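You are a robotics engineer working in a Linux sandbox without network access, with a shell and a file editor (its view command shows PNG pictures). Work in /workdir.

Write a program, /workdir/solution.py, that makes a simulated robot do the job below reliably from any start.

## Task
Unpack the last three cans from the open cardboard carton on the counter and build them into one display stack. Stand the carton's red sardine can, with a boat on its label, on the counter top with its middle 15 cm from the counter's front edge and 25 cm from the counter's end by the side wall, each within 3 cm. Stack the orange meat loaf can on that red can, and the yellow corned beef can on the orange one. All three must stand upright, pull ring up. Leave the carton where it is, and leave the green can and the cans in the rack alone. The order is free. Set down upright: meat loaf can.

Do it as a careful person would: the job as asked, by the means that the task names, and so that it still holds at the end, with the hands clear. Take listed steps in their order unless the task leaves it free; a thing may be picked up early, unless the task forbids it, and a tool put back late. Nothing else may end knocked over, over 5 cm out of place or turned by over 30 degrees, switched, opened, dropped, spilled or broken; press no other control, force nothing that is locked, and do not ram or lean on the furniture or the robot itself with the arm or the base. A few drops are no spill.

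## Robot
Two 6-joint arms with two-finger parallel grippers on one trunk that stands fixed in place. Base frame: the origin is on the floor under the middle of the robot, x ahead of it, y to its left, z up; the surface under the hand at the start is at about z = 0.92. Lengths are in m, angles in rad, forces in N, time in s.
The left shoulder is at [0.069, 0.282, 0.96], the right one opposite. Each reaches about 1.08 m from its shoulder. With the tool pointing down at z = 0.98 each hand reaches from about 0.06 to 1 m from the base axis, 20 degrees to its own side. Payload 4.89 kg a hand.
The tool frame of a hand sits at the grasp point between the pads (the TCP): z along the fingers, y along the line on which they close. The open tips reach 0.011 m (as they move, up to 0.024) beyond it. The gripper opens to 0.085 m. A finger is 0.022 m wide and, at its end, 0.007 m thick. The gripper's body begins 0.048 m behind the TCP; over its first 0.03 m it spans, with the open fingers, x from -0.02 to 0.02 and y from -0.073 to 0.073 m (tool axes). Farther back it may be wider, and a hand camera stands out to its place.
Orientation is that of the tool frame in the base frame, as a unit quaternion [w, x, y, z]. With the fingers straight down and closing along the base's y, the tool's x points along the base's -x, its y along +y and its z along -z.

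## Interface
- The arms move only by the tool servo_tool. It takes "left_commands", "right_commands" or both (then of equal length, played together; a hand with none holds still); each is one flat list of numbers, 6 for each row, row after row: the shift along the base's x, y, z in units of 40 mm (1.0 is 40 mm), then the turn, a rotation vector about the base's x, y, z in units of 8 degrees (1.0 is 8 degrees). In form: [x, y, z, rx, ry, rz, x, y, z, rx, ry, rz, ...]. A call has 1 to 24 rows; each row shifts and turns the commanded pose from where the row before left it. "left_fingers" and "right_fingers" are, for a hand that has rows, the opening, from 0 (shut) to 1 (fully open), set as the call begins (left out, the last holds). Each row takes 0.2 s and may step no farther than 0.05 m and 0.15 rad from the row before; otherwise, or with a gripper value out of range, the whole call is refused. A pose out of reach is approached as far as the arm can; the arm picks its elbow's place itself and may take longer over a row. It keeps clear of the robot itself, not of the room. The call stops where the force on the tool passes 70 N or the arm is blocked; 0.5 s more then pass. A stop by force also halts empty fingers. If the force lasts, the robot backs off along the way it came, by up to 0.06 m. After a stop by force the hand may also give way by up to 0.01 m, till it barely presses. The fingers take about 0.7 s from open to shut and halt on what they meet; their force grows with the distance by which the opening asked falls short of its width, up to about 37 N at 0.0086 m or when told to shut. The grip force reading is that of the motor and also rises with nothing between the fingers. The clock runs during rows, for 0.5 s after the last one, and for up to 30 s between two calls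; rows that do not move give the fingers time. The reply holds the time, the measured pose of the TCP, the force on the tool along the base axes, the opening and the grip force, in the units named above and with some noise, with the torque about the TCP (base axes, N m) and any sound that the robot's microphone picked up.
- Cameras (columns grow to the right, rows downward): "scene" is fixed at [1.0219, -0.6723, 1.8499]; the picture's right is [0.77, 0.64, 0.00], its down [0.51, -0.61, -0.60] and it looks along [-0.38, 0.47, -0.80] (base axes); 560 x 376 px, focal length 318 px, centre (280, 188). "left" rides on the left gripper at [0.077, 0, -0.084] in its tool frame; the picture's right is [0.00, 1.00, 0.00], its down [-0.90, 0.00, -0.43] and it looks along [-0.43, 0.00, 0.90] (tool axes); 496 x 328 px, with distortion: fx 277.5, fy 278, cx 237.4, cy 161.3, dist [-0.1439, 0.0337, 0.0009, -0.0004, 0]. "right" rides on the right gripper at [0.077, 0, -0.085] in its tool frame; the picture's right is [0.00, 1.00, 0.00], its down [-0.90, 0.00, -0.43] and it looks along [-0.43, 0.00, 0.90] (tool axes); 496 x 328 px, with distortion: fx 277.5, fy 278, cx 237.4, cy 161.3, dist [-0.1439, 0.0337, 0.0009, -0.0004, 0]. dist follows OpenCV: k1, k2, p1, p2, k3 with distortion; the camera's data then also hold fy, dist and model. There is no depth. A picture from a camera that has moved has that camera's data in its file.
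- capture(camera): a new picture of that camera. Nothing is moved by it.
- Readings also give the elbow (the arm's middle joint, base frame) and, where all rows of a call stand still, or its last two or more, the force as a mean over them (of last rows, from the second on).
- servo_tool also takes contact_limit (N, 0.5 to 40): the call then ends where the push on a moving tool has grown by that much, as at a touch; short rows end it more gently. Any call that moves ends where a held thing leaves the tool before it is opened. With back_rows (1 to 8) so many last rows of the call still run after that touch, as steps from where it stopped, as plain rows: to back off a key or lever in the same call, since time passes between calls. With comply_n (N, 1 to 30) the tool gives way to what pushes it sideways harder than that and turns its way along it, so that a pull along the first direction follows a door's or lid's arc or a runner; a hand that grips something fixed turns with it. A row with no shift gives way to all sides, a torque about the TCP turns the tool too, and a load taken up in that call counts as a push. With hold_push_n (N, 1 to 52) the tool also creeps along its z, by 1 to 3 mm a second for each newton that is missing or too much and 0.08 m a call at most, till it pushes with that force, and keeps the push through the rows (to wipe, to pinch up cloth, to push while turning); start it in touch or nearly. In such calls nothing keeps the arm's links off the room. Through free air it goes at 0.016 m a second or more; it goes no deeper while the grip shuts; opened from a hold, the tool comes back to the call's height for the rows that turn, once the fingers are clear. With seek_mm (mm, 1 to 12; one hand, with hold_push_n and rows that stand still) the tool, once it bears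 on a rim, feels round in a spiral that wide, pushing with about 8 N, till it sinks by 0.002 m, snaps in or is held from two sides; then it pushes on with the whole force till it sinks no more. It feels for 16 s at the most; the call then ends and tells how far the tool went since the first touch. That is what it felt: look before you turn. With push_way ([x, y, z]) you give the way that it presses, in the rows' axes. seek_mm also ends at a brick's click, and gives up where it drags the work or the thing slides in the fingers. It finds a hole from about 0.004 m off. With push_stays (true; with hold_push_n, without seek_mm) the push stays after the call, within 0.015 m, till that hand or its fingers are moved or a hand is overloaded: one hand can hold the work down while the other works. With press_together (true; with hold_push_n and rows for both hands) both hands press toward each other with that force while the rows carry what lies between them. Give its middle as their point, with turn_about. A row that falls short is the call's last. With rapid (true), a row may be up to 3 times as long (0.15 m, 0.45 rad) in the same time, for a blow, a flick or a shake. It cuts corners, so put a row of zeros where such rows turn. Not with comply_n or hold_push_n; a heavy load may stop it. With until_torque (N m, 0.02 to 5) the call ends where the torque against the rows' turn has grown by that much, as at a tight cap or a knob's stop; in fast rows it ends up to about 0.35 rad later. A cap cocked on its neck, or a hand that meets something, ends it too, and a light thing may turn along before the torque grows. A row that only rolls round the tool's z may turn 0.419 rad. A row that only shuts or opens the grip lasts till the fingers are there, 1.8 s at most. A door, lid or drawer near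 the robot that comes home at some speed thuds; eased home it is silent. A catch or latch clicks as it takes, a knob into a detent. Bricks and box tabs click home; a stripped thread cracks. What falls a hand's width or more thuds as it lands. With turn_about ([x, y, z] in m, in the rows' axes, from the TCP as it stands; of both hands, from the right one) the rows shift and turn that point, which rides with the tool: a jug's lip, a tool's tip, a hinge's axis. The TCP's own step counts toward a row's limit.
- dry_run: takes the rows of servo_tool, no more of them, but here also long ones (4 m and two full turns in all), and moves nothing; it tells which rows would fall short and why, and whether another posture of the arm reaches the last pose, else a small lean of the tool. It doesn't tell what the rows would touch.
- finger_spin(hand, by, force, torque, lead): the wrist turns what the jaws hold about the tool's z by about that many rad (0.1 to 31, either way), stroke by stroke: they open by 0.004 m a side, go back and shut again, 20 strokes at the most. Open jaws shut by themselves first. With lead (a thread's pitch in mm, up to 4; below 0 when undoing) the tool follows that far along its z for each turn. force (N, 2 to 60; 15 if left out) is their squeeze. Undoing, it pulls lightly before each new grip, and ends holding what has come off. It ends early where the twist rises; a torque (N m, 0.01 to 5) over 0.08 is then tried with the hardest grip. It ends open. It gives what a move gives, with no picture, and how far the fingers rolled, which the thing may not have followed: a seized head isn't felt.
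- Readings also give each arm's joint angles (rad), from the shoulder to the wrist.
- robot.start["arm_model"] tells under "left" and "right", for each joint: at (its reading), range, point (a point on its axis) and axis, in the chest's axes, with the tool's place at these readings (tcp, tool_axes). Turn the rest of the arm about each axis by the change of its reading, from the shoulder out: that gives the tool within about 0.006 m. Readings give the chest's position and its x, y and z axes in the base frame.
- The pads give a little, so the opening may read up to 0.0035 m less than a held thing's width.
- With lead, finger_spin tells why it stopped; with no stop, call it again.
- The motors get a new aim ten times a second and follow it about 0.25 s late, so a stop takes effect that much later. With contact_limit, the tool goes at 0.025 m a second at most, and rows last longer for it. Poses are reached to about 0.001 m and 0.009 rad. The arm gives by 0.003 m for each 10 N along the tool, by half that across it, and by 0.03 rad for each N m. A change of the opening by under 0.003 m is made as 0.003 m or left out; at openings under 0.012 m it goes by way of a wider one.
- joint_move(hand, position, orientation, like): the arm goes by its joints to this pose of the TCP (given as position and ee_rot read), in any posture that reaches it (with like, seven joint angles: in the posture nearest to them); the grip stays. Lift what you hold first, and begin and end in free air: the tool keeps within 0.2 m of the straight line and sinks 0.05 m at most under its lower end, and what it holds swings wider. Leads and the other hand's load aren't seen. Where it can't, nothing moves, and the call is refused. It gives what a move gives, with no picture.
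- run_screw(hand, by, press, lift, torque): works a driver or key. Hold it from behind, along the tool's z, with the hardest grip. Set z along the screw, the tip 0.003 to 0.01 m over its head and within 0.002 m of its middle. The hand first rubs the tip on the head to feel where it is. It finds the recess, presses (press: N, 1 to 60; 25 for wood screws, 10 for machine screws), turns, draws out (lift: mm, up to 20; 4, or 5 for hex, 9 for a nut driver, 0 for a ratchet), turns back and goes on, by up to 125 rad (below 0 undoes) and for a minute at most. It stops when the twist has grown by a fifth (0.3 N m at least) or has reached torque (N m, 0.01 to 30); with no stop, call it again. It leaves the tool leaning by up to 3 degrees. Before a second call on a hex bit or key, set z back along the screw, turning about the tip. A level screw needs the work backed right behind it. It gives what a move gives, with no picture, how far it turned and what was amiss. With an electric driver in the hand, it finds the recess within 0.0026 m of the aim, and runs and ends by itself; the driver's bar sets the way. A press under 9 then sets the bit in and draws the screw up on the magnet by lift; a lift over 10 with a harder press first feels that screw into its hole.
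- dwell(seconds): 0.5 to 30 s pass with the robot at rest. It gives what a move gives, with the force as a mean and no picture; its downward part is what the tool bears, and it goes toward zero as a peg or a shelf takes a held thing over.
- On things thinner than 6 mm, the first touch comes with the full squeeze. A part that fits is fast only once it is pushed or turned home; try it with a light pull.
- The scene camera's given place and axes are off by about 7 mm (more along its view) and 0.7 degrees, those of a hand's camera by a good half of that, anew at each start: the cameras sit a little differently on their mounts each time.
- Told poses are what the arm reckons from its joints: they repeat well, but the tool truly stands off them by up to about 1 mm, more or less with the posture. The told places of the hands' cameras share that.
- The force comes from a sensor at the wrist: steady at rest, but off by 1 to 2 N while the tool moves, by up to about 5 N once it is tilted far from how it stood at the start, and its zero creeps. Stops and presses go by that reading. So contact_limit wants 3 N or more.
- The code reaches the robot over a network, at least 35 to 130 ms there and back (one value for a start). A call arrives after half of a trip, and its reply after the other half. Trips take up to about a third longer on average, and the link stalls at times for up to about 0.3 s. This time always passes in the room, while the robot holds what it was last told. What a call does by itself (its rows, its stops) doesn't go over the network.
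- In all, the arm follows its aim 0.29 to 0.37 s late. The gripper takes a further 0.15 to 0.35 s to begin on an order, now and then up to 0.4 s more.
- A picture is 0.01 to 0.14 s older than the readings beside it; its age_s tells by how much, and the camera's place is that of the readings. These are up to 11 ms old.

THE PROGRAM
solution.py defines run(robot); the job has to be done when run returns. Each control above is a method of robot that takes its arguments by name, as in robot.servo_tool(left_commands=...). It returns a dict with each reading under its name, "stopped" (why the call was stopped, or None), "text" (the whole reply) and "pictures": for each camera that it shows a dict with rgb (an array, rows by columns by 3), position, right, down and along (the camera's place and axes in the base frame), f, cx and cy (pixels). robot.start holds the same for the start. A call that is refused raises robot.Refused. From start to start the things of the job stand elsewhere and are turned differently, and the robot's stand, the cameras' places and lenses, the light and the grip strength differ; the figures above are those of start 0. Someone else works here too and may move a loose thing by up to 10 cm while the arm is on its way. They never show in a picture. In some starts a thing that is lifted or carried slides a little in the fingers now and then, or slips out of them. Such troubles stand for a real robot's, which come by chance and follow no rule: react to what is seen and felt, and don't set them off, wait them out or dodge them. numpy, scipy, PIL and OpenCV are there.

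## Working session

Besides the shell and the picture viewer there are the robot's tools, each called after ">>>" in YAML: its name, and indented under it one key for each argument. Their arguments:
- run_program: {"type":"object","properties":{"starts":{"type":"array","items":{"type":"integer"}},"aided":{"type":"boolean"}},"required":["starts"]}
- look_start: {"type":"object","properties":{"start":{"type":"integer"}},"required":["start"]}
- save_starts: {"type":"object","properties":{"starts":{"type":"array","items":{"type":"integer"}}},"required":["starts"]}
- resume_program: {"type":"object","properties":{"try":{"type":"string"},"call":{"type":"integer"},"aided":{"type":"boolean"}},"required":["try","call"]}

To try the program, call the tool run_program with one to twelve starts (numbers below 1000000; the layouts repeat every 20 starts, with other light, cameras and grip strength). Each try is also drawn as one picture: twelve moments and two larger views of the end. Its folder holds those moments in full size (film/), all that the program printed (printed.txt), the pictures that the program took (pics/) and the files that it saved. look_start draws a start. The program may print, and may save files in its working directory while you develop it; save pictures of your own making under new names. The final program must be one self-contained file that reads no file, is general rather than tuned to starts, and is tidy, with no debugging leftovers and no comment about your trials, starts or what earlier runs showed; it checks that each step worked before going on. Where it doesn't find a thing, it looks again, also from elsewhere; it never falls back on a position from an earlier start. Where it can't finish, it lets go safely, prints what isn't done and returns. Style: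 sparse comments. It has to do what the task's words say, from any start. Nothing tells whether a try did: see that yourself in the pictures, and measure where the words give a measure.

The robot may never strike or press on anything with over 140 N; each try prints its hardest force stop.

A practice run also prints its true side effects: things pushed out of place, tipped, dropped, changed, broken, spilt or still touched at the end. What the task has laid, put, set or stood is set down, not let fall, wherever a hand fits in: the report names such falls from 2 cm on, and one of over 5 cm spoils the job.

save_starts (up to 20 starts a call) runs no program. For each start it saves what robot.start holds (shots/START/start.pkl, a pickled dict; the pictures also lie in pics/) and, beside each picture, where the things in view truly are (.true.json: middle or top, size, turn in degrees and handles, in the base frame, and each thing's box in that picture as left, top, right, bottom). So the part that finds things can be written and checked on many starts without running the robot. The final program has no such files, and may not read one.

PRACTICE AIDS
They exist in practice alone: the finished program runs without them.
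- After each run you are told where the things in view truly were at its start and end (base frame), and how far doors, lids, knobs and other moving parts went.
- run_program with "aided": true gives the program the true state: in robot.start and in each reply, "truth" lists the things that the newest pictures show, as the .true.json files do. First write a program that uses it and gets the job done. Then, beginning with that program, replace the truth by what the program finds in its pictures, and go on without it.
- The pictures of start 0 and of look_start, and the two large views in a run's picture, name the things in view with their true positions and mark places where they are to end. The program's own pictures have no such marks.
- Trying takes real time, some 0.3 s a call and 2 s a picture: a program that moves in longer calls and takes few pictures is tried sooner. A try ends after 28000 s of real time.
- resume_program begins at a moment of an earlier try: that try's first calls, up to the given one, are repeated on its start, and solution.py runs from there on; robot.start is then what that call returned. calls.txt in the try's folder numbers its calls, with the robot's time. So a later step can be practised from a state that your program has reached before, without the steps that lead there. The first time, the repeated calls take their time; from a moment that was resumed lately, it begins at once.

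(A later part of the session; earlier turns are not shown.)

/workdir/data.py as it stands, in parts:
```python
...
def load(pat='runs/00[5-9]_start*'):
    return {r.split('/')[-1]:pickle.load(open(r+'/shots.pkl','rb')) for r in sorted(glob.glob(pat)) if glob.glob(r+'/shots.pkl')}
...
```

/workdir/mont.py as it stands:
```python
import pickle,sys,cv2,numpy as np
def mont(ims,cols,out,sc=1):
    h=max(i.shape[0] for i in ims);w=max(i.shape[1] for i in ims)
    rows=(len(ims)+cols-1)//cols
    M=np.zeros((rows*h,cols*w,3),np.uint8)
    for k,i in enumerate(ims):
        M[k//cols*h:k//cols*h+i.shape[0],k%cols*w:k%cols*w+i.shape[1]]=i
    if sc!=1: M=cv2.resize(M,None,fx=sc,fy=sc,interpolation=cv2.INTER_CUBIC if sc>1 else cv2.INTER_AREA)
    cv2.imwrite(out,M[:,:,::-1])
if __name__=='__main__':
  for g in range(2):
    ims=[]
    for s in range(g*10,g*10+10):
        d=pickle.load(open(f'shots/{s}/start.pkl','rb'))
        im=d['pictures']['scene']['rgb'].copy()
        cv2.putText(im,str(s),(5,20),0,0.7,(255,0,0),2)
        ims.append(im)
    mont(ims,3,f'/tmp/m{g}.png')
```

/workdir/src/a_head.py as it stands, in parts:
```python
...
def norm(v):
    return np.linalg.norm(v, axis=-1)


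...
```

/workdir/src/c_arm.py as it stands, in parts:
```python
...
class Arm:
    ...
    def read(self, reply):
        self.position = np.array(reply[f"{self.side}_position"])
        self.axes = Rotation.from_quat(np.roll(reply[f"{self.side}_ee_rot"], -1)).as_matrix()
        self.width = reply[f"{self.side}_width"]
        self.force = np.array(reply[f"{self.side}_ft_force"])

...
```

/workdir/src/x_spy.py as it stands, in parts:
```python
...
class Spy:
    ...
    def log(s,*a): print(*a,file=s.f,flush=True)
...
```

```bash
cd /workdir && cat src/e_job.py src/x_spy.py
```

```text
# The job

@dataclass
class Transfer:
    arm: Arm
    grasp: np.ndarray
    held: Can
    spots: np.ndarray
    turn: float


class Job:
    def __init__(self, robot):
        self.robot = robot
        self.room = Room()
        self.arms = [Arm(robot, side) for side in HANDS]
        self.load = None
        self.trouble = None
        self.setbacks = 0

    # Moving and looking

    def travel(self, arm, pose):
        held = self.load[1] if self.load else None
        waypoints = self.room.route(arm, pose, held)
        if waypoints is None:
            raise Setback("no clear way for the arm")
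        self.arm = arm
        expect_free(arm.move(*waypoints, step=0.03 if held else 0.04))

    def rest(self, but=None):
        for arm in sorted(self.arms, key=lambda arm: arm is not self.arm):
            if arm is not but and norm(arm.pose - arm.home) > 0.01:
                self.travel(arm, arm.home)

    def go(self, arm, pose):
        self.rest(but=arm)
        self.travel(arm, pose)

    def look_at(self, target, tilt, distance, bearing=0.0, leeway=180):
        """A view of the target from about this bearing, or None where neither hand gets there."""
        turns = np.radians(sorted(range(-leeway, leeway + 1, 15), key=abs))
        for arm in sorted(self.arms, key=lambda arm: arm is not self.arm):
            poses = viewing_poses(arm, target, np.radians(tilt), distance, bearing + turns)
            spare, gap = self.room.clearance(arm, poses, FULL_OPENING)
            for pose in poses[(spare > 0.01) & (gap > 0.025)][:3]:
                if self.room.route(arm, pose) is not None:
                    self.go(arm, pose)
                    return arm.view()
        return None

    def find_site(self, name, arm, first_view, finder, least, places):
        site, quality = finder(first_view)
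        for place in places:
            if quality >= least:
                break
            self.go(arm, np.array([*place, 0, 0]))
            site, quality = finder(arm.view())
        if quality < least:
            raise Setback(f"the {name} was not found")
        return site

    def find_sites(self):
        left, right = self.arms
        pictures = self.robot.start["pictures"] if not self.setbacks else {}
        views = [arm.view(pictures.get(arm.side)) for arm in self.arms]
        self.room.counter = self.find_site("counter's corner", right, views[1], find_counter, 1.4,
                                           [right.home[:3], (0.45, -0.33, 1.3), (0.5, -0.2, 1.3), (0.38, -0.25, 1.3)])
        self.room.carton = self.find_site("carton", left, views[0], find_carton, 0.52,
                                          [(0.55, 0.2, 1.3), (0.65, 0.1, 1.3), (0.6, 0.4, 1.3), (0.5, 0.0, 1.3)])

    def viewpoints(self):
        """Where to look for the cans, the likeliest places first: (target, tilt, distance, bearing)."""
        room, side = self.room, self.room.counter.yaw + np.pi / 2
        into_carton = [(room.carton.to_world([-0.01, y, 0]), 5, 0.4, 0.0) for y in (0.09, -0.09)]
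        at_stack = [(room.goal + 1.5 * CAN_H * UP, 40, 0.34, bearing) for bearing in (-side, 0.0)]
        points = into_carton + at_stack
        if self.trouble is not None:
            spot = np.r_[self.trouble[:2], COUNTER_Z]
            first = [(spot + [0, 0.09, 0], 5, 0.42, 0.0)] if norm(spot - room.goal) < 0.15 else []
            points = first + points if not room.in_carton(spot) else points
        points += [(room.counter.to_world([x, y, 0]), 5, 0.42, 0.0) for y in (0.4, 0.12, 0.95) for x in (0.12, 0.36)]
        points += [(room.carton.to_world([0, -sign * 0.16, 0.03]), 60, 0.3, sign * side) for sign in (1, -1)]
        points += [(room.carton.to_world([x, 0, 0]), 5, 0.36, 0.0) for x in (-0.14, 0.1)]
        return points

    def survey(self, viewpoints):
        """Look around until all three cans are found, and further the more has gone wrong."""
        room, views, guesses, found = self.room, [], [], {}
        for viewpoint in viewpoints:
            view = self.look_at(*viewpoint)
            if view is None:
                continue
            carton, quality = find_carton(view)
            if quality > 0.68:
                room.carton = carton
            views.append(view)
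            guesses += can_guesses(view, room)
            found = name_cans(views, guesses)
            room.cans.update(found)
            if all(colour in found for colour in ORDER) and len(views) >= 2 + self.setbacks // 3:
                break
        room.cans = {colour: can for colour, can in room.cans.items() if colour in found or colour not in ORDER}
        for colour in found:
            if room.cans[colour].standing and not self.covered(colour):
                self.read_ends(views, room.cans[colour])

    @staticmethod
    def read_ends(views, can):
        """Point the can's axis at its pull ring, as far as the views show its ends."""
        matches = {1: [], -1: []}
        for view in views:
            end, match = tab_match(view, can)
            if match is not None and support(view, can) > 0.45:
                matches[end].append(match)
        if max(matches[-1], default=0.45) > max(matches[1], default=0.45):
            can.axis = -can.axis

    def confirm(self, view, can, reach):
        """The can as the view shows it near where it should be."""
        seen = settle([view], can, reach)
        if support(view, seen) < 0.42:
            raise Setback("a can is not where it should be")
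        if seen.standing:
            self.read_ends([view], seen)
        return seen

    # What to do next

    def covered(self, colour):
        can = self.room.cans[colour]
        return [other for other, above in self.room.cans.items()
                if norm(above.centre - can.centre - CAN_H * UP) < 1.3 * CAN_R]

    def built(self):
        """How many cans of the stack are in place, and where the next one is to stand."""
        spot, slack = self.room.goal, 0.018
        for level, colour in enumerate(ORDER):
            can = self.room.cans.get(colour)
            if can is None or can.axis[2] < 0.97 or norm(can.foot - spot) > slack:
                return level, spot
            spot, slack = can.top, 0.008
        return len(ORDER), spot

    def plan(self, colour, spots, turns=(0.0,), pitches=(-2, 2)):
        """The cheapest way to put a can on one of the spots: upright, or turned over by one of the turns."""
        best, best_cost = None, np.inf
        for arm in self.arms:
            for cost, pose, held in sorted(grasps(self.room, arm, colour), key=lambda grasp: grasp[0]):
                cost += 0.5 * (arm is not self.arms[0])
                for turn in turns:
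                    pitch = wrap(upright_pitch(held) + turn)
                    if cost < best_cost and pitches[0] <= pitch <= pitches[1]:
                        down = set_downs(self.room, arm, held, spots + rest_height(turn), pitch, colour)
                        if down and cost + down[0] < best_cost:
                            best, best_cost = Transfer(arm, pose, held, spots, turn), cost + down[0]
        return best

    def spare_spots(self, near, but):
        spots = self.room.free_spots(but)
        return spots[np.argsort(norm(spots - near))[:10]]

    def plan_aside(self, colour):
        spots = self.spare_spots(self.room.cans[colour].centre, colour)
        return self.plan(colour, spots) or self.plan(colour, spots, (np.pi / 2, -np.pi / 2))

    def find_ring(self, colour):
        can = self.room.cans[colour]
        bearing = np.arctan2(can.axis[1], can.axis[0])
        views = [self.look_at(end, 40, 0.24, towards, leeway=30)
                 for end, towards in ((can.foot, bearing), (can.top, bearing + np.pi))]
        views = [view for view in views if view]
        self.room.cans[colour] = can = settle(views, can, 0.008) if views else can
        self.read_ends(views, can)

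    def advance(self):
        """Make one move towards the finished stack."""
        level, spot = self.built()
        colour = ORDER[level]
        if colour not in self.room.cans:
            raise Setback(f"the {colour} can was not found")
        in_the_way = [other for other in ORDER[level + 1:] if other in self.room.cans
                      and norm((self.room.cans[other].centre - spot)[:2]) < 0.085]
        wanted, colour = colour, (in_the_way + [colour])[0]
        for _ in ORDER:
            colour = (self.covered(colour) + [colour])[0]
        if not self.room.cans[colour].standing:
            self.find_ring(colour)
        transfer = None
        if colour == wanted:
            transfer = self.plan(colour, spot[None], pitches=np.radians([-31, 11] if level else [-90, 90]))
        transfer = transfer or self.plan_aside(colour)
        if transfer is None:
            raise Setback(f"no way to take hold of the {colour} can")
        if self.pick(colour, transfer):
            self.place(transfer.spots, transfer.turn)

    # Handling

    def pick(self, colour, transfer):
        arm, room = transfer.arm, self.room
        planned = room.cans[colour]
        self.trouble = planned.centre
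        self.go(arm, raised(transfer.grasp, 0.07))
        room.cans[colour] = can = self.confirm(arm.view(), planned, 0.016)
        if norm(can.centre - planned.centre) > 0.008:
            raise Setback(f"the {colour} can has moved")
        if can.axis @ planned.axis < 0.995:
            return False
        grasp = transfer.grasp + np.r_[can.centre - planned.centre, 0, 0]
        arm.fingers(GRASP_OPENING)
        expect_free(arm.move(raised(grasp, 0.05), grasp, step=0.005, contact_limit=8))
        arm.fingers(0)
        if not arm.holding:
            raise Setback(f"the fingers missed the {colour} can")
        self.load = (colour, transfer.held)
        del room.cans[colour]
        expect_free(arm.move(raised(grasp, lift_height(room, can)), step=0.03))
        self.check_load()
        return True

    def check_load(self):
        """Follow the can where it has slid in the fingers; returns the view taken for that."""
        arm, (colour, held) = self.arm, self.load
        view = arm.view()
        if not arm.holding:
            raise Setback(f"the {colour} can slipped out")
        seen = held_fit(view, arm.position, arm.axes, held)
        up = arm.axes[2]
        slide = (seen.centre - held.centre) @ up
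        if norm(seen.foot - held.foot - slide * up) < 0.008:
            seen = Can(held.centre + min(slide, 0) * up, held.axis)
        self.load = (colour, seen)
        return view

    def set_down_pose(self, spots, turn):
        held = self.load[1]
        down = set_downs(self.room, self.arm, held, spots + rest_height(turn), wrap(upright_pitch(held) + turn))
        if down is None:
            raise Setback("no room to set the can down")
        return down[1]

    def place(self, spots, turn):
        arm, room, colour = self.arm, self.room, self.load[0]
        base = next((other for other, can in room.cans.items() if norm(can.top - spots[0]) < 0.01), None)
        pose = self.set_down_pose(spots, turn)
        spot = spots[np.argmin(norm(spots - from_tool(pose, self.load[1].centre)[0]))]
        self.trouble = spot
        over = raised(pose, 0.04)
        if base:
            over[:3] += 0.055 * heading(pose[3])
        high = raised(over, max(arm.pose[2] - over[2], 0))
        if arm.posture(high)[0] > 0:
            self.travel(arm, high)
        self.travel(arm, over)
        view = self.check_load()
        if base:
            room.cans[base] = self.confirm(view, room.cans[base], 0.016)
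            level, spot = self.built()
            if ORDER[level] != colour or pad_contact(self.load[1]) < 0.012:
                raise Setback("the stack or the grip is not as it should be")
        held = self.load[1]
        pose[4] = wrap(upright_pitch(held) + turn)
        pose[:3] = spot + rest_height(turn) - tool_axes(pose) @ held.centre
        expect_free(arm.move(raised(pose, 0.04), step=0.02))
        self.lower(pose, exact=base is not None)
        held = self.load[1]
        centre = np.r_[(arm.position + arm.axes @ held.centre)[:2], (spot + rest_height(turn))[2]]
        self.let_go()
        axis = unit(arm.axes @ held.axis * ([1, 1, 0] if turn else [0, 0, 1]))
        room.cans[colour] = Can(centre, axis)
        room.cans[colour] = self.confirm(arm.view(), room.cans[colour], 0.012)

    def lower(self, pose, exact):
        """Let the can down until what is under it bears it."""
        arm, before = self.arm, self.load[1]
        stop = arm.move(raised(pose, -0.022), step=0.003, contact_limit=4)
        if not arm.holding:
            raise Setback("the can slipped out")
        if stop is None:
            raise Setback("nothing bears the can")
        if arm.position[2] - pose[2] > 0.012:
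            self.check_load()
            miss = arm.position + arm.axes @ self.load[1].foot - from_tool(pose, before.foot)[0]
            if abs(miss[2]) > 0.012 or (exact and norm(miss[:2]) > 0.008):
                raise Setback("the can does not sit right")

    def let_go(self):
        arm = self.arm
        arm.fingers(GRASP_OPENING + 0.008)
        self.load = None
        expect_free(arm.move(raised(arm.pose, self.headroom(0.07)), step=0.02))
        arm.fingers(FULL_OPENING)

    def headroom(self, wanted):
        rises = np.arange(wanted, 0, -0.01)
        fits = self.arm.posture(raised(np.tile(self.arm.pose, (len(rises), 1)), rises))[0] > -0.005
        return rises[fits][0] if fits.any() else 0.0

    def recover(self):
        """Get the hand empty, open and clear after a setback."""
        arm = self.arm
        if self.load and arm.holding:
            expect_free(arm.move(raised(arm.pose, self.headroom(0.04)), step=0.02))
            self.check_load()
            spots, held = self.spare_spots(arm.position, None), self.load[1]
            turns = sorted((0.0, np.pi / 2, -np.pi / 2, np.pi), key=lambda turn: abs(wrap(upright_pitch(held) + turn)))
            self.place(spots, 0.0 if abs(upright_pitch(held)) < 0.9 else turns[0])
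            return
        if self.load:
            self.load, self.trouble = None, arm.position
        if arm.width < FULL_OPENING - 0.003:
            arm.fingers(max(arm.width, GRASP_OPENING))
            arm.move(raised(arm.pose, self.headroom(np.clip(1.12 - arm.pose[2], 0.06, 0.15))), step=0.02)
            arm.fingers(FULL_OPENING)
        self.robot.dwell(seconds=1.5)

    def give_up(self):
        """Set down whatever the hand still holds and draw back."""
        arm = self.arm
        try:
            if arm.holding:
                arm.move(raised(arm.pose, COUNTER_Z - arm.pose[2]), step=0.004, contact_limit=4)
                self.let_go()
            self.rest()
        except Setback as setback:
            print(f"Could not draw back: {setback}.")

    def work(self):
        if self.room.carton is None:
            self.find_sites()
        self.survey(self.viewpoints())
        for _ in range(10):
            if self.built()[0] == len(ORDER):
                break
            self.advance()
        stack_first = sorted(self.viewpoints(), key=lambda point: point[0][2] < COUNTER_Z + CAN_H)
        self.survey(stack_first)
        if self.built()[0] < len(ORDER):
            raise Setback("the stack is not as it should be")
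        self.rest()


def rest_height(turn):
    return UP * (CAN_R if abs(np.sin(turn)) > 0.5 else CAN_H / 2)


def expect_free(stop):
    if stop:
        raise Setback(stop.rstrip("."))


def run(robot):
    job = Job(robot)
    while job.setbacks < 12:
        try:
            if job.setbacks:
                job.recover()
            job.work()
            print("The three cans are stacked.")
            return
        except Setback as setback:
            job.setbacks += 1
            print(f"Setback: {setback}.")
    job.give_up()
    level = job.built()[0] if job.room.counter else 0
    print("Not done:", ", ".join(f"the {colour} can is not in the stack" for colour in ORDER[level:]) or "the last check")


import pickle,time,traceback
NAMES={'red':'boat-label sardine can','orange':'meat loaf can','yellow':'corned beef can','green':'fish-label sardine can'}
class Spy:
    def __init__(s,r):
        s.r=r;s.start=r.start;s.Refused=r.Refused;s.T={};s.last=dict(r.start);s.shots=[];s.f=open('log.txt','w');s.tag='';s.extra={};s.upd(r.start)
    def log(s,*a): print(*a,file=s.f,flush=True)
    def upd(s,o):
        s.last.update(o)
        for t in o.get('truth',[]): s.T[t['name']]=t
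        return o
    def truth(s): return ' '.join('%s%s/%d'%(c[0],s.T[n]['centre'],s.T[n]['tilt']) for c,n in NAMES.items() if n in s.T and c!='green').replace(', ',',')
    def servo_tool(s,**k):
        o=s.upd(s.r.servo_tool(**k));h='left' if 'left_commands' in k else 'right'
        s.log('  ',h[0],o['t'],len(k[h+'_commands'])//6,np.round(o[h+'_position'],3),'F',o[h+'_ft_force'],'w',o[h+'_width'],(o['stopped'] or '')[:50],o.get('heard',''),s.truth())
        return o
    def capture(s,camera):
        import inspect
        o=s.upd(s.r.capture(camera=camera));tag='/'.join(f.function for f in inspect.stack()[2:4])
        s.shots.append(dict(pic=o['pictures'][camera],cam=camera,tag=tag,T=dict(s.T),extra=dict(s.extra),read={k:v for k,v in s.last.items() if k.startswith(('left_','right_'))}))
        s.log('   shot',len(s.shots)-1,tag)
        return o
    def dwell(s,**k): return s.upd(s.r.dwell(**k))
def _wrap(name):
    f=getattr(Job,name)
    def g(self,*a,**k):
        t0=time.process_time()
        try: r=f(self,*a,**k)
        except Setback as e: self.robot.log('!',name,e);raise
        cans=' '.join('%s%s%s'%(c[0],x.centre.round(3),x.axis.round(1)) for c,x in self.room.cans.items())
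        more={'plan':lambda:r and (r.arm.side,r.grasp.round(3),r.turn),'check_load':lambda:(self.load[1].centre.round(3),np.degrees(upright_pitch(self.load[1])).round(1)),'confirm':lambda:(r.centre.round(4),r.axis.round(2),round(support(a[0],r),2),tab_match(a[0],r)[1])}
        self.robot.log('#',name,'%.1fs'%(time.process_time()-t0),more[name]() if name in more else cans);return r
    setattr(Job,name,g)
for _n in ('survey','plan','check_load','confirm','find_ring','place','pick','recover','find_sites'): _wrap(_n)
_run=run
def run(robot):
    spy=Spy(robot)
    try: _run(spy)
    finally: pickle.dump(spy.shots,open('shots.pkl','wb'));print('t',spy.last['t'],'shots',len(spy.shots))
```

```bash
cd /workdir && cat lib.py data.py lg.py sv.py t_find.py t_cal.py; ls runs; ls runs/011_start33
```

```text
import data,time,pickle,sys
from mont import mont
import os
for _n in ['a_head','b_vision','c_arm','d_plan']: exec(open(f'/workdir/src/{_n}.py').read())
np.set_printoptions(precision=4,suppress=True,linewidth=170)
def tool(s):
    h=s['cam'];rd=s['read']
    return np.array(rd[h+'_position']),Rotation.from_quat(np.roll(rd[h+'_ee_rot'],-1)).as_matrix(),rd[h+'_width']
def mkview(s,err):
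    P,A,w=tool(s);v=View(s['pic'],A@err);b=finger_balls(w);v.hide(P+b[:,:3]@A.T,b[:,3]);return v
def draw(im,v,curves,col=(0,255,0),k=1):
    for c in curves:
        for l in v.project(c).reshape(-1,c.shape[-2],2):
            cv2.polylines(im,[np.clip(((l+.5)*k-.5)*16,-1e6,1e6).astype(np.int32)],False,col,1,cv2.LINE_AA,4)
def true_room(T):
    room=Room()
    room.counter=Site(np.array([T['counter top']['top'][0]-.282,T['counter top']['top'][1]-.618,.92]),0.)
    room.carton=Site(np.r_[T['sardine carton']['centre'][:2],.92],0.)
    return room
import pickle,glob,numpy as np
NAMES={'red':'boat-label sardine can','orange':'meat loaf can','yellow':'corned beef can','green':'fish-label sardine can'}
def load(pat='runs/00[5-9]_start*'):
    return {r.split('/')[-1]:pickle.load(open(r+'/shots.pkl','rb')) for r in sorted(glob.glob(pat)) if glob.glob(r+'/shots.pkl')}
def true_cans(s,Can):
    out={}
    for k,n in NAMES.items():
        if n not in s['T']: continue
        t=s['T'][n]
        if t['tilt']<3: ax=np.array([0,0,1.])
        elif 87<t['tilt']<93:
            a=np.radians(t['yaw']+90);ax=np.array([np.cos(a),np.sin(a),0]);d=s['extra'].get('dirs',{}).get(k)
            if d is not None and d@ax<0: ax=-ax
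        else: continue
        out[k]=Can(np.array(t['centre']),ax)
    return out
import sys,re
f=sys.argv[1];a=float(sys.argv[2]) if len(sys.argv)>2 else 0;b=float(sys.argv[3]) if len(sys.argv)>3 else 1e9;full=len(sys.argv)>4
import glob
t=0;last={};shot=0
for l in open(sorted(glob.glob(f'runs/*{f}/log.txt'))[-1]):
    l=l.rstrip();l=re.sub(r'np.float\d+|array|[()]','',l);l=re.sub(r'\b0\.(\d)',r'.\1',l);l=re.sub(r'(\.\d{3})\d+',r'\1',l);l=re.sub(r'\s+',' ',l).replace('[ ','[').replace(' ]',']').replace(', ',',').replace(' ,',',')
    l=re.sub(r'\[-?0\. -?0\. 1\.\]','^',l)
    if l.startswith(' shot'):
        shot=l.split()[1];continue
    if l[0]==' ':
        t=float(l.split()[1]);T={m[0]:m[1] for m in re.findall(r' ([roy])(\[[^\]]*\]/\d+)',l)}
        ch=' '.join(k+v for k,v in T.items() if last.get(k)!=v);last=T
        head=re.sub(r' [roy]\[[^\]]*\]/\d+','',l)
        if a<=t<=b and (full or 'stopped' in l or 'thud' in l): print(re.sub(r'stopped in row (\d+) \w+ hand: the (\w+).*?( thud|$)',r'STOP\1 \2\3',head),ch)
    elif a<=t<=b:
        if l.startswith('!'):
            if 'stopped' not in l: print(l[:90])
        elif full or l.split()[1] in('survey','plan','find_ring'): print(re.sub(r' g\[.*?\^','',l),'s'+str(shot), ('TRUE '+' '.join(k+v for k,v in last.items())) if 'survey' in l or 'ring' in l else '')
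import sys,glob,pickle,cv2
from mont import mont
S=pickle.load(open(sorted(glob.glob(f'runs/*{sys.argv[1]}/shots.pkl'))[-1],'rb'));ims=[]
for i in map(int,sys.argv[2].split(',')):
    im=S[i]['pic']['rgb'].copy();cv2.putText(im,f"{i} {S[i]['cam'][0]} {S[i]['tag']}",(5,18),0,.6,(255,0,0),2);ims.append(im)
mont(ims,min(4,len(ims)),'/tmp/a.png',float(sys.argv[3]) if len(sys.argv)>3 else .75)
from lib import *
D=data.load(sys.argv[1] if len(sys.argv)>1 else 'runs/00[6-8]_start*');cal=pickle.load(open('cal.pkl','rb'))
from collections import defaultdict
res=defaultdict(list);ims=[];T0=time.time();n=0;rows=[]
for r,S in D.items():
    for i,s in enumerate(S):
        if s['cam']=='scene' or s['tag'] not in('over','goal','high','mid','lying','lost'): continue
        v=mkview(s,cal[r,s['cam']]);room=true_room(s['T']);cans=data.true_cans(s,Can)
        G=[settle([v],g) for g in can_guesses(v,room)];n+=1
        for c in G:
            ok=[k for k,t in cans.items() if norm(c.centre-t.centre)<.01 and abs(c.axis@t.axis)>.98]
            rows.append((r,i,s['tag'],c,support(v,c),label_shares([v],c),ok))
        for k,t in cans.items():
            if support(v,t)>.4 and not any(k in x[6] for x in rows if x[:2]==(r,i)): print('missed',r,i,k,t.centre,support(v,t))
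print((time.time()-T0)/n,len(rows)/n)
pickle.dump([(*x[:3],(x[3].centre,x[3].axis),*x[4:]) for x in rows],open('/tmp/rows.pkl','wb'))
for st in (True,False):
  for ok in (True,False):
    v=[x[4] for x in rows if bool(x[6])==ok and x[3].standing==st];print('standing',st,'ok',ok,len(v),np.percentile(v,[0,5,25,50,75,95,99,100]).round(2))
for x in rows:
    k=max(x[5],key=x[5].get)
    if not x[6] and x[4]>.5 and x[5][k]>.25: print('false',*x[:3],x[3].centre,round(x[4],2),k,round(x[5][k],2))
    if x[6] and k!=x[6][0] and x[5][k]>.15: print('miscol',*x[:3],x[6],k,x[5])
from lib import *
D=data.load();out={}
for r,S in D.items():
    for h in HANDS:
        es=[]
        for s in S[:4]:
            if s['cam']!=h: continue
            e,q=mount_error(View(s['pic']),*tool(s));es.append((e,q))
        out[r,h]=max(es,key=lambda x:x[1])[0]
        print(r,h,*[(1000*e).round(1) for e,q in es],*[round(q,2) for e,q in es])
pickle.dump(out,open('cal.pkl','wb'))
002_start4
003_start0
004_start1
004_start2
004_start20
004_start3
004_start4
004_start5
005_start0
005_start2
005_start3
005_start5
005_start6
005_start7
006_start0
007_start10
007_start2
007_start3
007_start5
007_start6
007_start7
007_start8
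007_start9
008_start27
008_start30
008_start33
008_start42
008_start56
008_start61
009_start0
009_start1
010_start1
011_start10
011_start111
011_start112
011_start33
011_start56
011_start9
calls.txt
film
film.png
log.txt
pics
printed.txt
shots.pkl
solution.py
```

```bash
cd /workdir && python3 lg.py 011_start33 0 330 | cut -c1-260 | head -120
```

```text
# survey 2.1s y[.701 .186 .968]^ r[.7 .034 .968]^ o[.64 .11 .968]^ s2 TRUE r[.7,.037,.968]/0 o[.64,.112,.968]/0 y[.7,.187,.968]/0
# plan .4s 'left',[.7,.034,.996,2.094,-.436],.0 s2 
 l 28.1 12 [.588 -.271 1.135] F [1.0,1.0,.0] w .003 STOP12 held thud r[.61,-.263,.964]/0
# survey 3.8s y[.701 .185 .968]^ o[.639 .11 .968]^ r[.61 -.26 .964]^ s8 TRUE r[.61,-.263,.964]/0 o[.64,.112,.968]/0 y[.7,.187,.968]/0
# plan 1.4s 'right',[.61,-.26,.987,0.,0.],.0 s8 
 r 67.9 2 [.588 -.271 1.066] F [.1,.0,.5] w .042 STOP2 held thud r[.597,-.267,.964]/0
# survey 3.0s y[.701 .186 .968]^ o[.64 .11 .968]^ r[.596 -.27 .964]^ s13 TRUE r[.597,-.267,.964]/0 o[.64,.112,.968]/0 y[.7,.187,.968]/0
# plan 1.3s 'left',[.64,.11,.991,1.047,-.524],.0 s13 
 l 109.5 22 [.598 -.268 1.074] F [1.7,.8,.5] w .053 STOP18 force o[.598,-.267,1.051]/0
# plan .3s 'right',[.701,.186,.996,-2.094,-.436],.0 s17 
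 r 146.5 22 [.597 -.266 1.168] F [-2.3,.6,-1.0] w .053 STOP17 force y[.597,-.266,1.139]/0
# survey 1.5s r[.595 -.269 .964]^ o[.612 -.268 1.051]^ y[.595 -.268 1.139]^ s23 TRUE r[.597,-.267,.964]/0 o[.598,-.267,1.051]/0 y[.597,-.266,1.139]/0
# survey 12.6s r[.598 -.268 .964]^ y[.597 -.268 1.139]^ s38 TRUE r[.597,-.267,.964]/0 o[.598,-.267,1.051]/0 y[.597,-.266,1.139]/0
# survey 12.2s r[.599 -.268 .964][-0. -0. -1.] y[.597 -.267 1.139]^ s53 TRUE r[.597,-.267,.964]/0 o[.598,-.267,1.051]/0 y[.597,-.266,1.139]/0
# plan 1.0s 'right',[.597,-.267,1.162,-0.,0.],.0 s53 
 r 330.0 4 [.594 -.269 1.24] F [-.1,.4,.4] w .0 STOP4 held o[.599,-.268,1.051]/0 y[.595,-.266,1.139]/0
```

```bash
cd /workdir && python3 sv.py 011_start33 20,21,22,23,24,25,26,27 0.9 && echo ok; cat runs/011_start33/printed.txt | cut -c1-200; python3 lg.py 011_start33 320 700 | cut -c1-240
```

```text
ok
Setback: stopped in row 12 (left hand): the held thing left the tool; the commanded pose is now the measured one.
Setback: stopped in row 2 (right hand): the held thing left the tool; the commanded pose is now the measured one.
Setback: the stack is not as it should be.
Setback: the orange can was not found.
Setback: stopped in row 4 (right hand): the held thing left the tool; the commanded pose is now the measured one.
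Setback: the orange can was not found.
Setback: the orange can was not found.
Setback: the arm fell short.
Setback: the orange can was not found.
Setback: the orange can was not found.
Setback: the arm fell short.
Setback: a can is not where it should be.
Not done: the red can is not in the stack, the orange can is not in the stack, the yellow can is not in the stack
t 815.4 shots 144
 r 330.0 4 [.594 -.269 1.24] F [-.1,.4,.4] w .0 STOP4 held o[.599,-.268,1.051]/0 y[.595,-.266,1.139]/0
# survey 13.0s r[.599 -.268 .964]^ y[.594 -.267 1.139]^ s69 TRUE r[.597,-.267,.964]/0 o[.599,-.268,1.051]/0 y[.595,-.266,1.139]/0
# survey 13.0s r[.599 -.268 .964]^ y[.595 -.267 1.139]^ s84 TRUE r[.597,-.267,.964]/0 o[.599,-.268,1.051]/0 y[.595,-.266,1.139]/0
! survey the arm fell short
# survey 12.4s r[.599 -.268 .964]^ y[.594 -.267 1.139]^ s101 TRUE r[.597,-.267,.964]/0 o[.599,-.268,1.051]/0 y[.595,-.266,1.139]/0
# survey 12.5s r[.599 -.268 .964]^ y[.594 -.267 1.139]^ s116 TRUE r[.597,-.267,.964]/0 o[.599,-.268,1.051]/0 y[.595,-.266,1.139]/0
! survey the arm fell short
```

View /tmp/a.png

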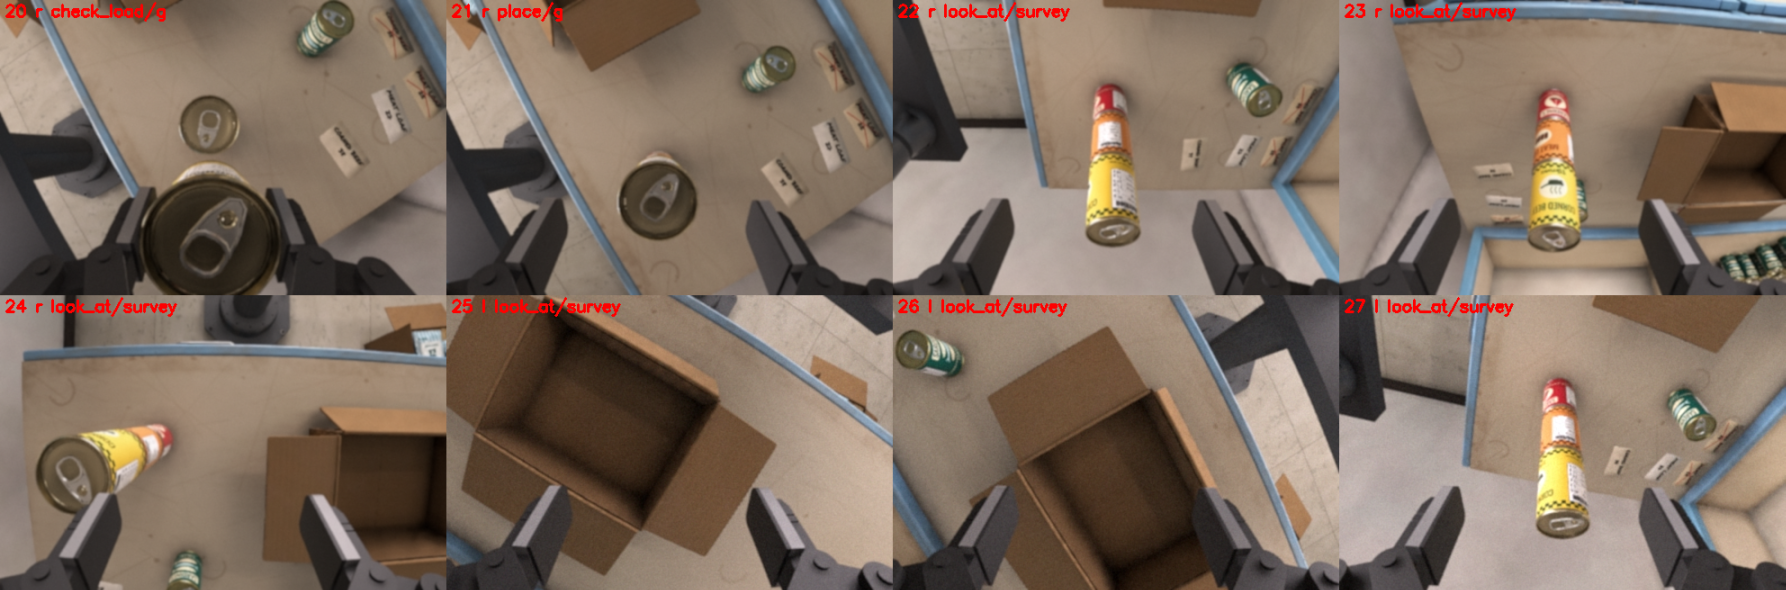

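```bash
cd /workdir && cat > slips.py <<'EOF'
import sys,re,glob,pickle,numpy as np
np.set_printoptions(precision=3,suppress=True)
for f in sorted(glob.glob(f'runs/{sys.argv[1]}/log.txt')):
    try: S=pickle.load(open(f.replace('log.txt','shots.pkl'),'rb'))
    except Exception: continue
    T=next((s['T'] for s in S if 'sardine carton' in s['T']),None)
    if T is None: continue
    C=np.r_[T['sardine carton']['centre'][:2],.92]
    L=open(f).read().split('\n');out=[]
    tr=lambda l:{m[0]:(np.array(eval(m[1])),int(m[2])) for m in re.findall(r' ([roy])(\[[^\]]*\])/(\d+)',l)}
    for i,l in enumerate(L):
        if 'the held thing' in l or 'the held' in l and l[0]==' ':
            if l[0]!=' ': continue
            p=np.array([float(v) for v in re.search(r'\[([^\]]*)\]',l)[1].split()])
            prev=next((tr(x) for x in L[i-1::-1] if x[:4] in('   l','   r')),{})
            j=next((k for k in range(i+1,len(L)) if L[k].startswith('# survey')),len(L)-1)
            nxt=next((tr(x) for x in L[j::-1] if x[:4] in('   l','   r')),{})
            ch=' '.join('%s%s/%d'%(k,v[0]-C,v[1]) for k,v in nxt.items() if k in prev and (np.linalg.norm(v[0]-prev[k][0])>.004))
            out.append('   t%s hand%s -> %s'%(l.split()[1],p-C,ch))
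    print(f.split('/')[1],len(out));[print(o) for o in out]
EOF
python3 slips.py '01[01]*' | sed 's/ 0\./ ./g; s/-0\./-./g; s/\[0\./[./g'; grep -B3 -A1 "fell short" runs/011_start33/log.txt | cut -c1-130 | head -20; python3 -c "
import pickle,glob
s=pickle.load(open(glob.glob('shots/*/start.pkl')[0],'rb'));print(s['arm_model']['left']['range'])"
```

```text
010_start1 0
011_start10 3
   t22.7 hand[ .033 -.078  .216] -> r[ .027 -.088  .048]/0
   t53.5 hand[-.068 -.346  .227] -> r[-.085 -.222  .027]/90
   t106.6 hand[-.049  .33   .162] -> r[-.053  .227  .027]/90
011_start111 3
   t54.2 hand[-.03  .    .21] -> o[-.011 -.004  .048]/0
   t114.5 hand[.03  .076 .191] -> y[.036 .07  .048]/0
   t147.2 hand[.037 .07  .184] -> 
011_start112 0
011_start33 3
   t28.1 hand[-.082 -.383  .215] -> r[-.06  -.375  .044]/0
   t67.9 hand[-.082 -.383  .146] -> r[-.073 -.379  .044]/0
   t330.0 hand[-.076 -.381  .32 ] -> 
011_start56 5
   t93.5 hand[-.111 -.254  .31 ] -> y[-.1   -.144  .027]/90
   t129.7 hand[-.107 -.178  .115] -> y[-.11  -.151  .044]/180
   t171.0 hand[-.109 -.154  .147] -> 
   t208.7 hand[-.107 -.153  .147] -> y[-.116 -.223  .027]/90
   t259.5 hand[-.172  .315  .193] -> y[-.192  .203  .044]/0
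011_start9 3
   t94.6 hand[-.128 -.298  .288] -> y[ .09  -.251  .027]/90
   t130.5 hand[ .117 -.249  .116] -> y[ .116 -.244  .027]/90
   t177.4 hand[ .134 -.242  .112] -> 
   l 497.7 11 [0.661 0.208 1.212] F [0.3, -1.0, -0.5] w 0.0851   r[0.597,-0.267,0.964]/0 o[0.599,-0.268,1.051]/0 y[0.595,-0.266,1.
   shot 86 look_at/survey
   l 500.4 6 [0.654 0.031 1.211] F [0.5, 0.6, -0.4] w 0.0851   r[0.597,-0.267,0.964]/0 o[0.599,-0.268,1.051]/0 y[0.595,-0.266,1.13
! survey the arm fell short
# recover 0.0s g[ 0.822 -0.222  0.964][0. 0. 1.] r[ 0.599 -0.268  0.964][0. 0. 1.] y[ 0.595 -0.267  1.139][0. 0. 1.]
--
   r 684.9 18 [ 0.792 -0.133  1.232] F [-1.1, 0.5, 0.4] w 0.0851   r[0.597,-0.267,0.964]/0 o[0.599,-0.268,1.051]/0 y[0.595,-0.266,
   shot 123 look_at/survey
   r 689.9 18 [ 0.558 -0.406  1.231] F [1.3, -0.1, 0.6] w 0.0851   r[0.597,-0.267,0.964]/0 o[0.599,-0.268,1.051]/0 y[0.595,-0.266,
! survey the arm fell short
# recover 0.0s g[ 0.82  -0.222  0.964][0. 0. 1.] r[ 0.596 -0.264  0.964][0. 0. 1.] y[ 0.594 -0.267  1.139][0. 0. 1.]
[[-2.96706, 2.96706], [-1.65806, 1.95477], [0.0, 0.0], [0.03491, 2.86234], [-1.15192, 4.76475], [-2.96706, 2.96706], [-3.05433, 3.05433]]
```

```bash
cd /workdir && grep -B3 -A7 "! survey the arm fell short" runs/011_start33/log.txt | cut -c1-75; tail -12 runs/011_start33/log.txt | cut -c1-110; grep -n "500\.\|689\.9" runs/011_start33/calls.txt | cut -c1-400; head -c 600 runs/011_start33/calls.txt
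```

```text
   l 497.7 11 [0.661 0.208 1.212] F [0.3, -1.0, -0.5] w 0.0851   r[0.597,-0
   shot 86 look_at/survey
   l 500.4 6 [0.654 0.031 1.211] F [0.5, 0.6, -0.4] w 0.0851   r[0.597,-0.2
! survey the arm fell short
# recover 0.0s g[ 0.822 -0.222  0.964][0. 0. 1.] r[ 0.599 -0.268  0.964][0.
   l 504.5 7 [ 0.594 -0.173  1.233] F [1.2, 1.1, -0.4] w 0.0851   r[0.597,-
   shot 87 look_at/survey
   l 508.1 11 [0.667 0.206 1.213] F [-0.3, -0.9, -0.7] w 0.0851   r[0.597,-
   shot 88 look_at/survey
   l 510.9 6 [0.661 0.028 1.212] F [0.6, 0.3, -0.3] w 0.0851   r[0.597,-0.2
   shot 89 look_at/survey
--
   r 684.9 18 [ 0.792 -0.133  1.232] F [-1.1, 0.5, 0.4] w 0.0851   r[0.597,
   shot 123 look_at/survey
   r 689.9 18 [ 0.558 -0.406  1.231] F [1.3, -0.1, 0.6] w 0.0851   r[0.597,
! survey the arm fell short
# recover 0.0s g[ 0.82  -0.222  0.964][0. 0. 1.] r[ 0.596 -0.264  0.964][0.
   r 694.4 8 [ 0.601 -0.179  1.233] F [1.1, -0.4, 1.0] w 0.0851   r[0.597,-
   shot 124 look_at/survey
   r 698.0 10 [ 0.381 -0.44   1.25 ] F [0.8, 0.0, 0.1] w 0.0851   r[0.597,-
   l 700.8 11 [0.666 0.203 1.211] F [-0.1, -0.5, -0.5] w 0.0851   r[0.597,-
   shot 125 look_at/survey
   l 703.5 6 [0.661 0.027 1.21 ] F [1.1, 0.4, -0.7] w 0.0851   r[0.597,-0.2
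   shot 142 place/g
# confirm 0.0s (array([ 0.6172, -0.4225,  0.9638]), array([-0., -0.,  1.]), np.float64(0.63), np.float32(0.705
# place 0.3s g[ 0.819 -0.222  0.964][0. 0. 1.] r[ 0.599 -0.268  0.964][-0. -0. -1.] y[ 0.617 -0.423  0.964][-0
# plan 1.1s None
# plan 1.1s None
# plan 1.3s ('left', array([ 0.599, -0.268,  0.987,  1.222, -0.785]), -1.5707963267948966)
   r 805.5 9 [ 0.38  -0.44   1.249] F [0.5, 0.3, -0.2] w 0.0851   r[0.597,-0.267,0.964]/0 o[0.599,-0.268,1.051
   l 810.4 21 [ 0.6   -0.272  1.054] F [1.4, 0.0, -0.1] w 0.0851   r[0.598,-0.267,0.964]/0 o[0.598,-0.287,1.05
   shot 143 pick/g
! confirm a can is not where it should be
! pick a can is not where it should be
   l 815.4 21 [0.38  0.437 1.248] F [-0.4, -0.8, 0.2] w 0.0851   r[0.598,-0.267,0.964]/0 o[0.598,-0.287,1.05]/
234:234 500.4 s servo_tool
317:317 689.9 s servo_tool
1 2.6 s servo_tool
2 4.9 s servo_tool
3 4.9 s capture
4 8.1 s servo_tool
5 8.2 s capture
6 11.2 s servo_tool
7 11.2 s capture
8 15.5 s servo_tool
9 15.5 s capture
10 17.1 s servo_tool
11 21.0 s servo_tool
12 22.8 s servo_tool
13 24.7 s servo_tool
14 24.7 s capture
15 28.1 s servo_tool
16 29.8 s servo_tool
17 31.4 s servo_tool
18 32.7 s servo_tool
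19 34.7 s dwell
20 36.3 s servo_tool
21 36.3 s capture
22 40.0 s servo_tool
23 40.0 s capture
24 42.8 s servo_tool
25 42.8 s capture
26 48.7 s servo_tool
27 48.7 s capture
28 55.4 s servo_tool
29 58.0 s servo_tool
30 58.1 s capture
31 59.5 s servo_too
```

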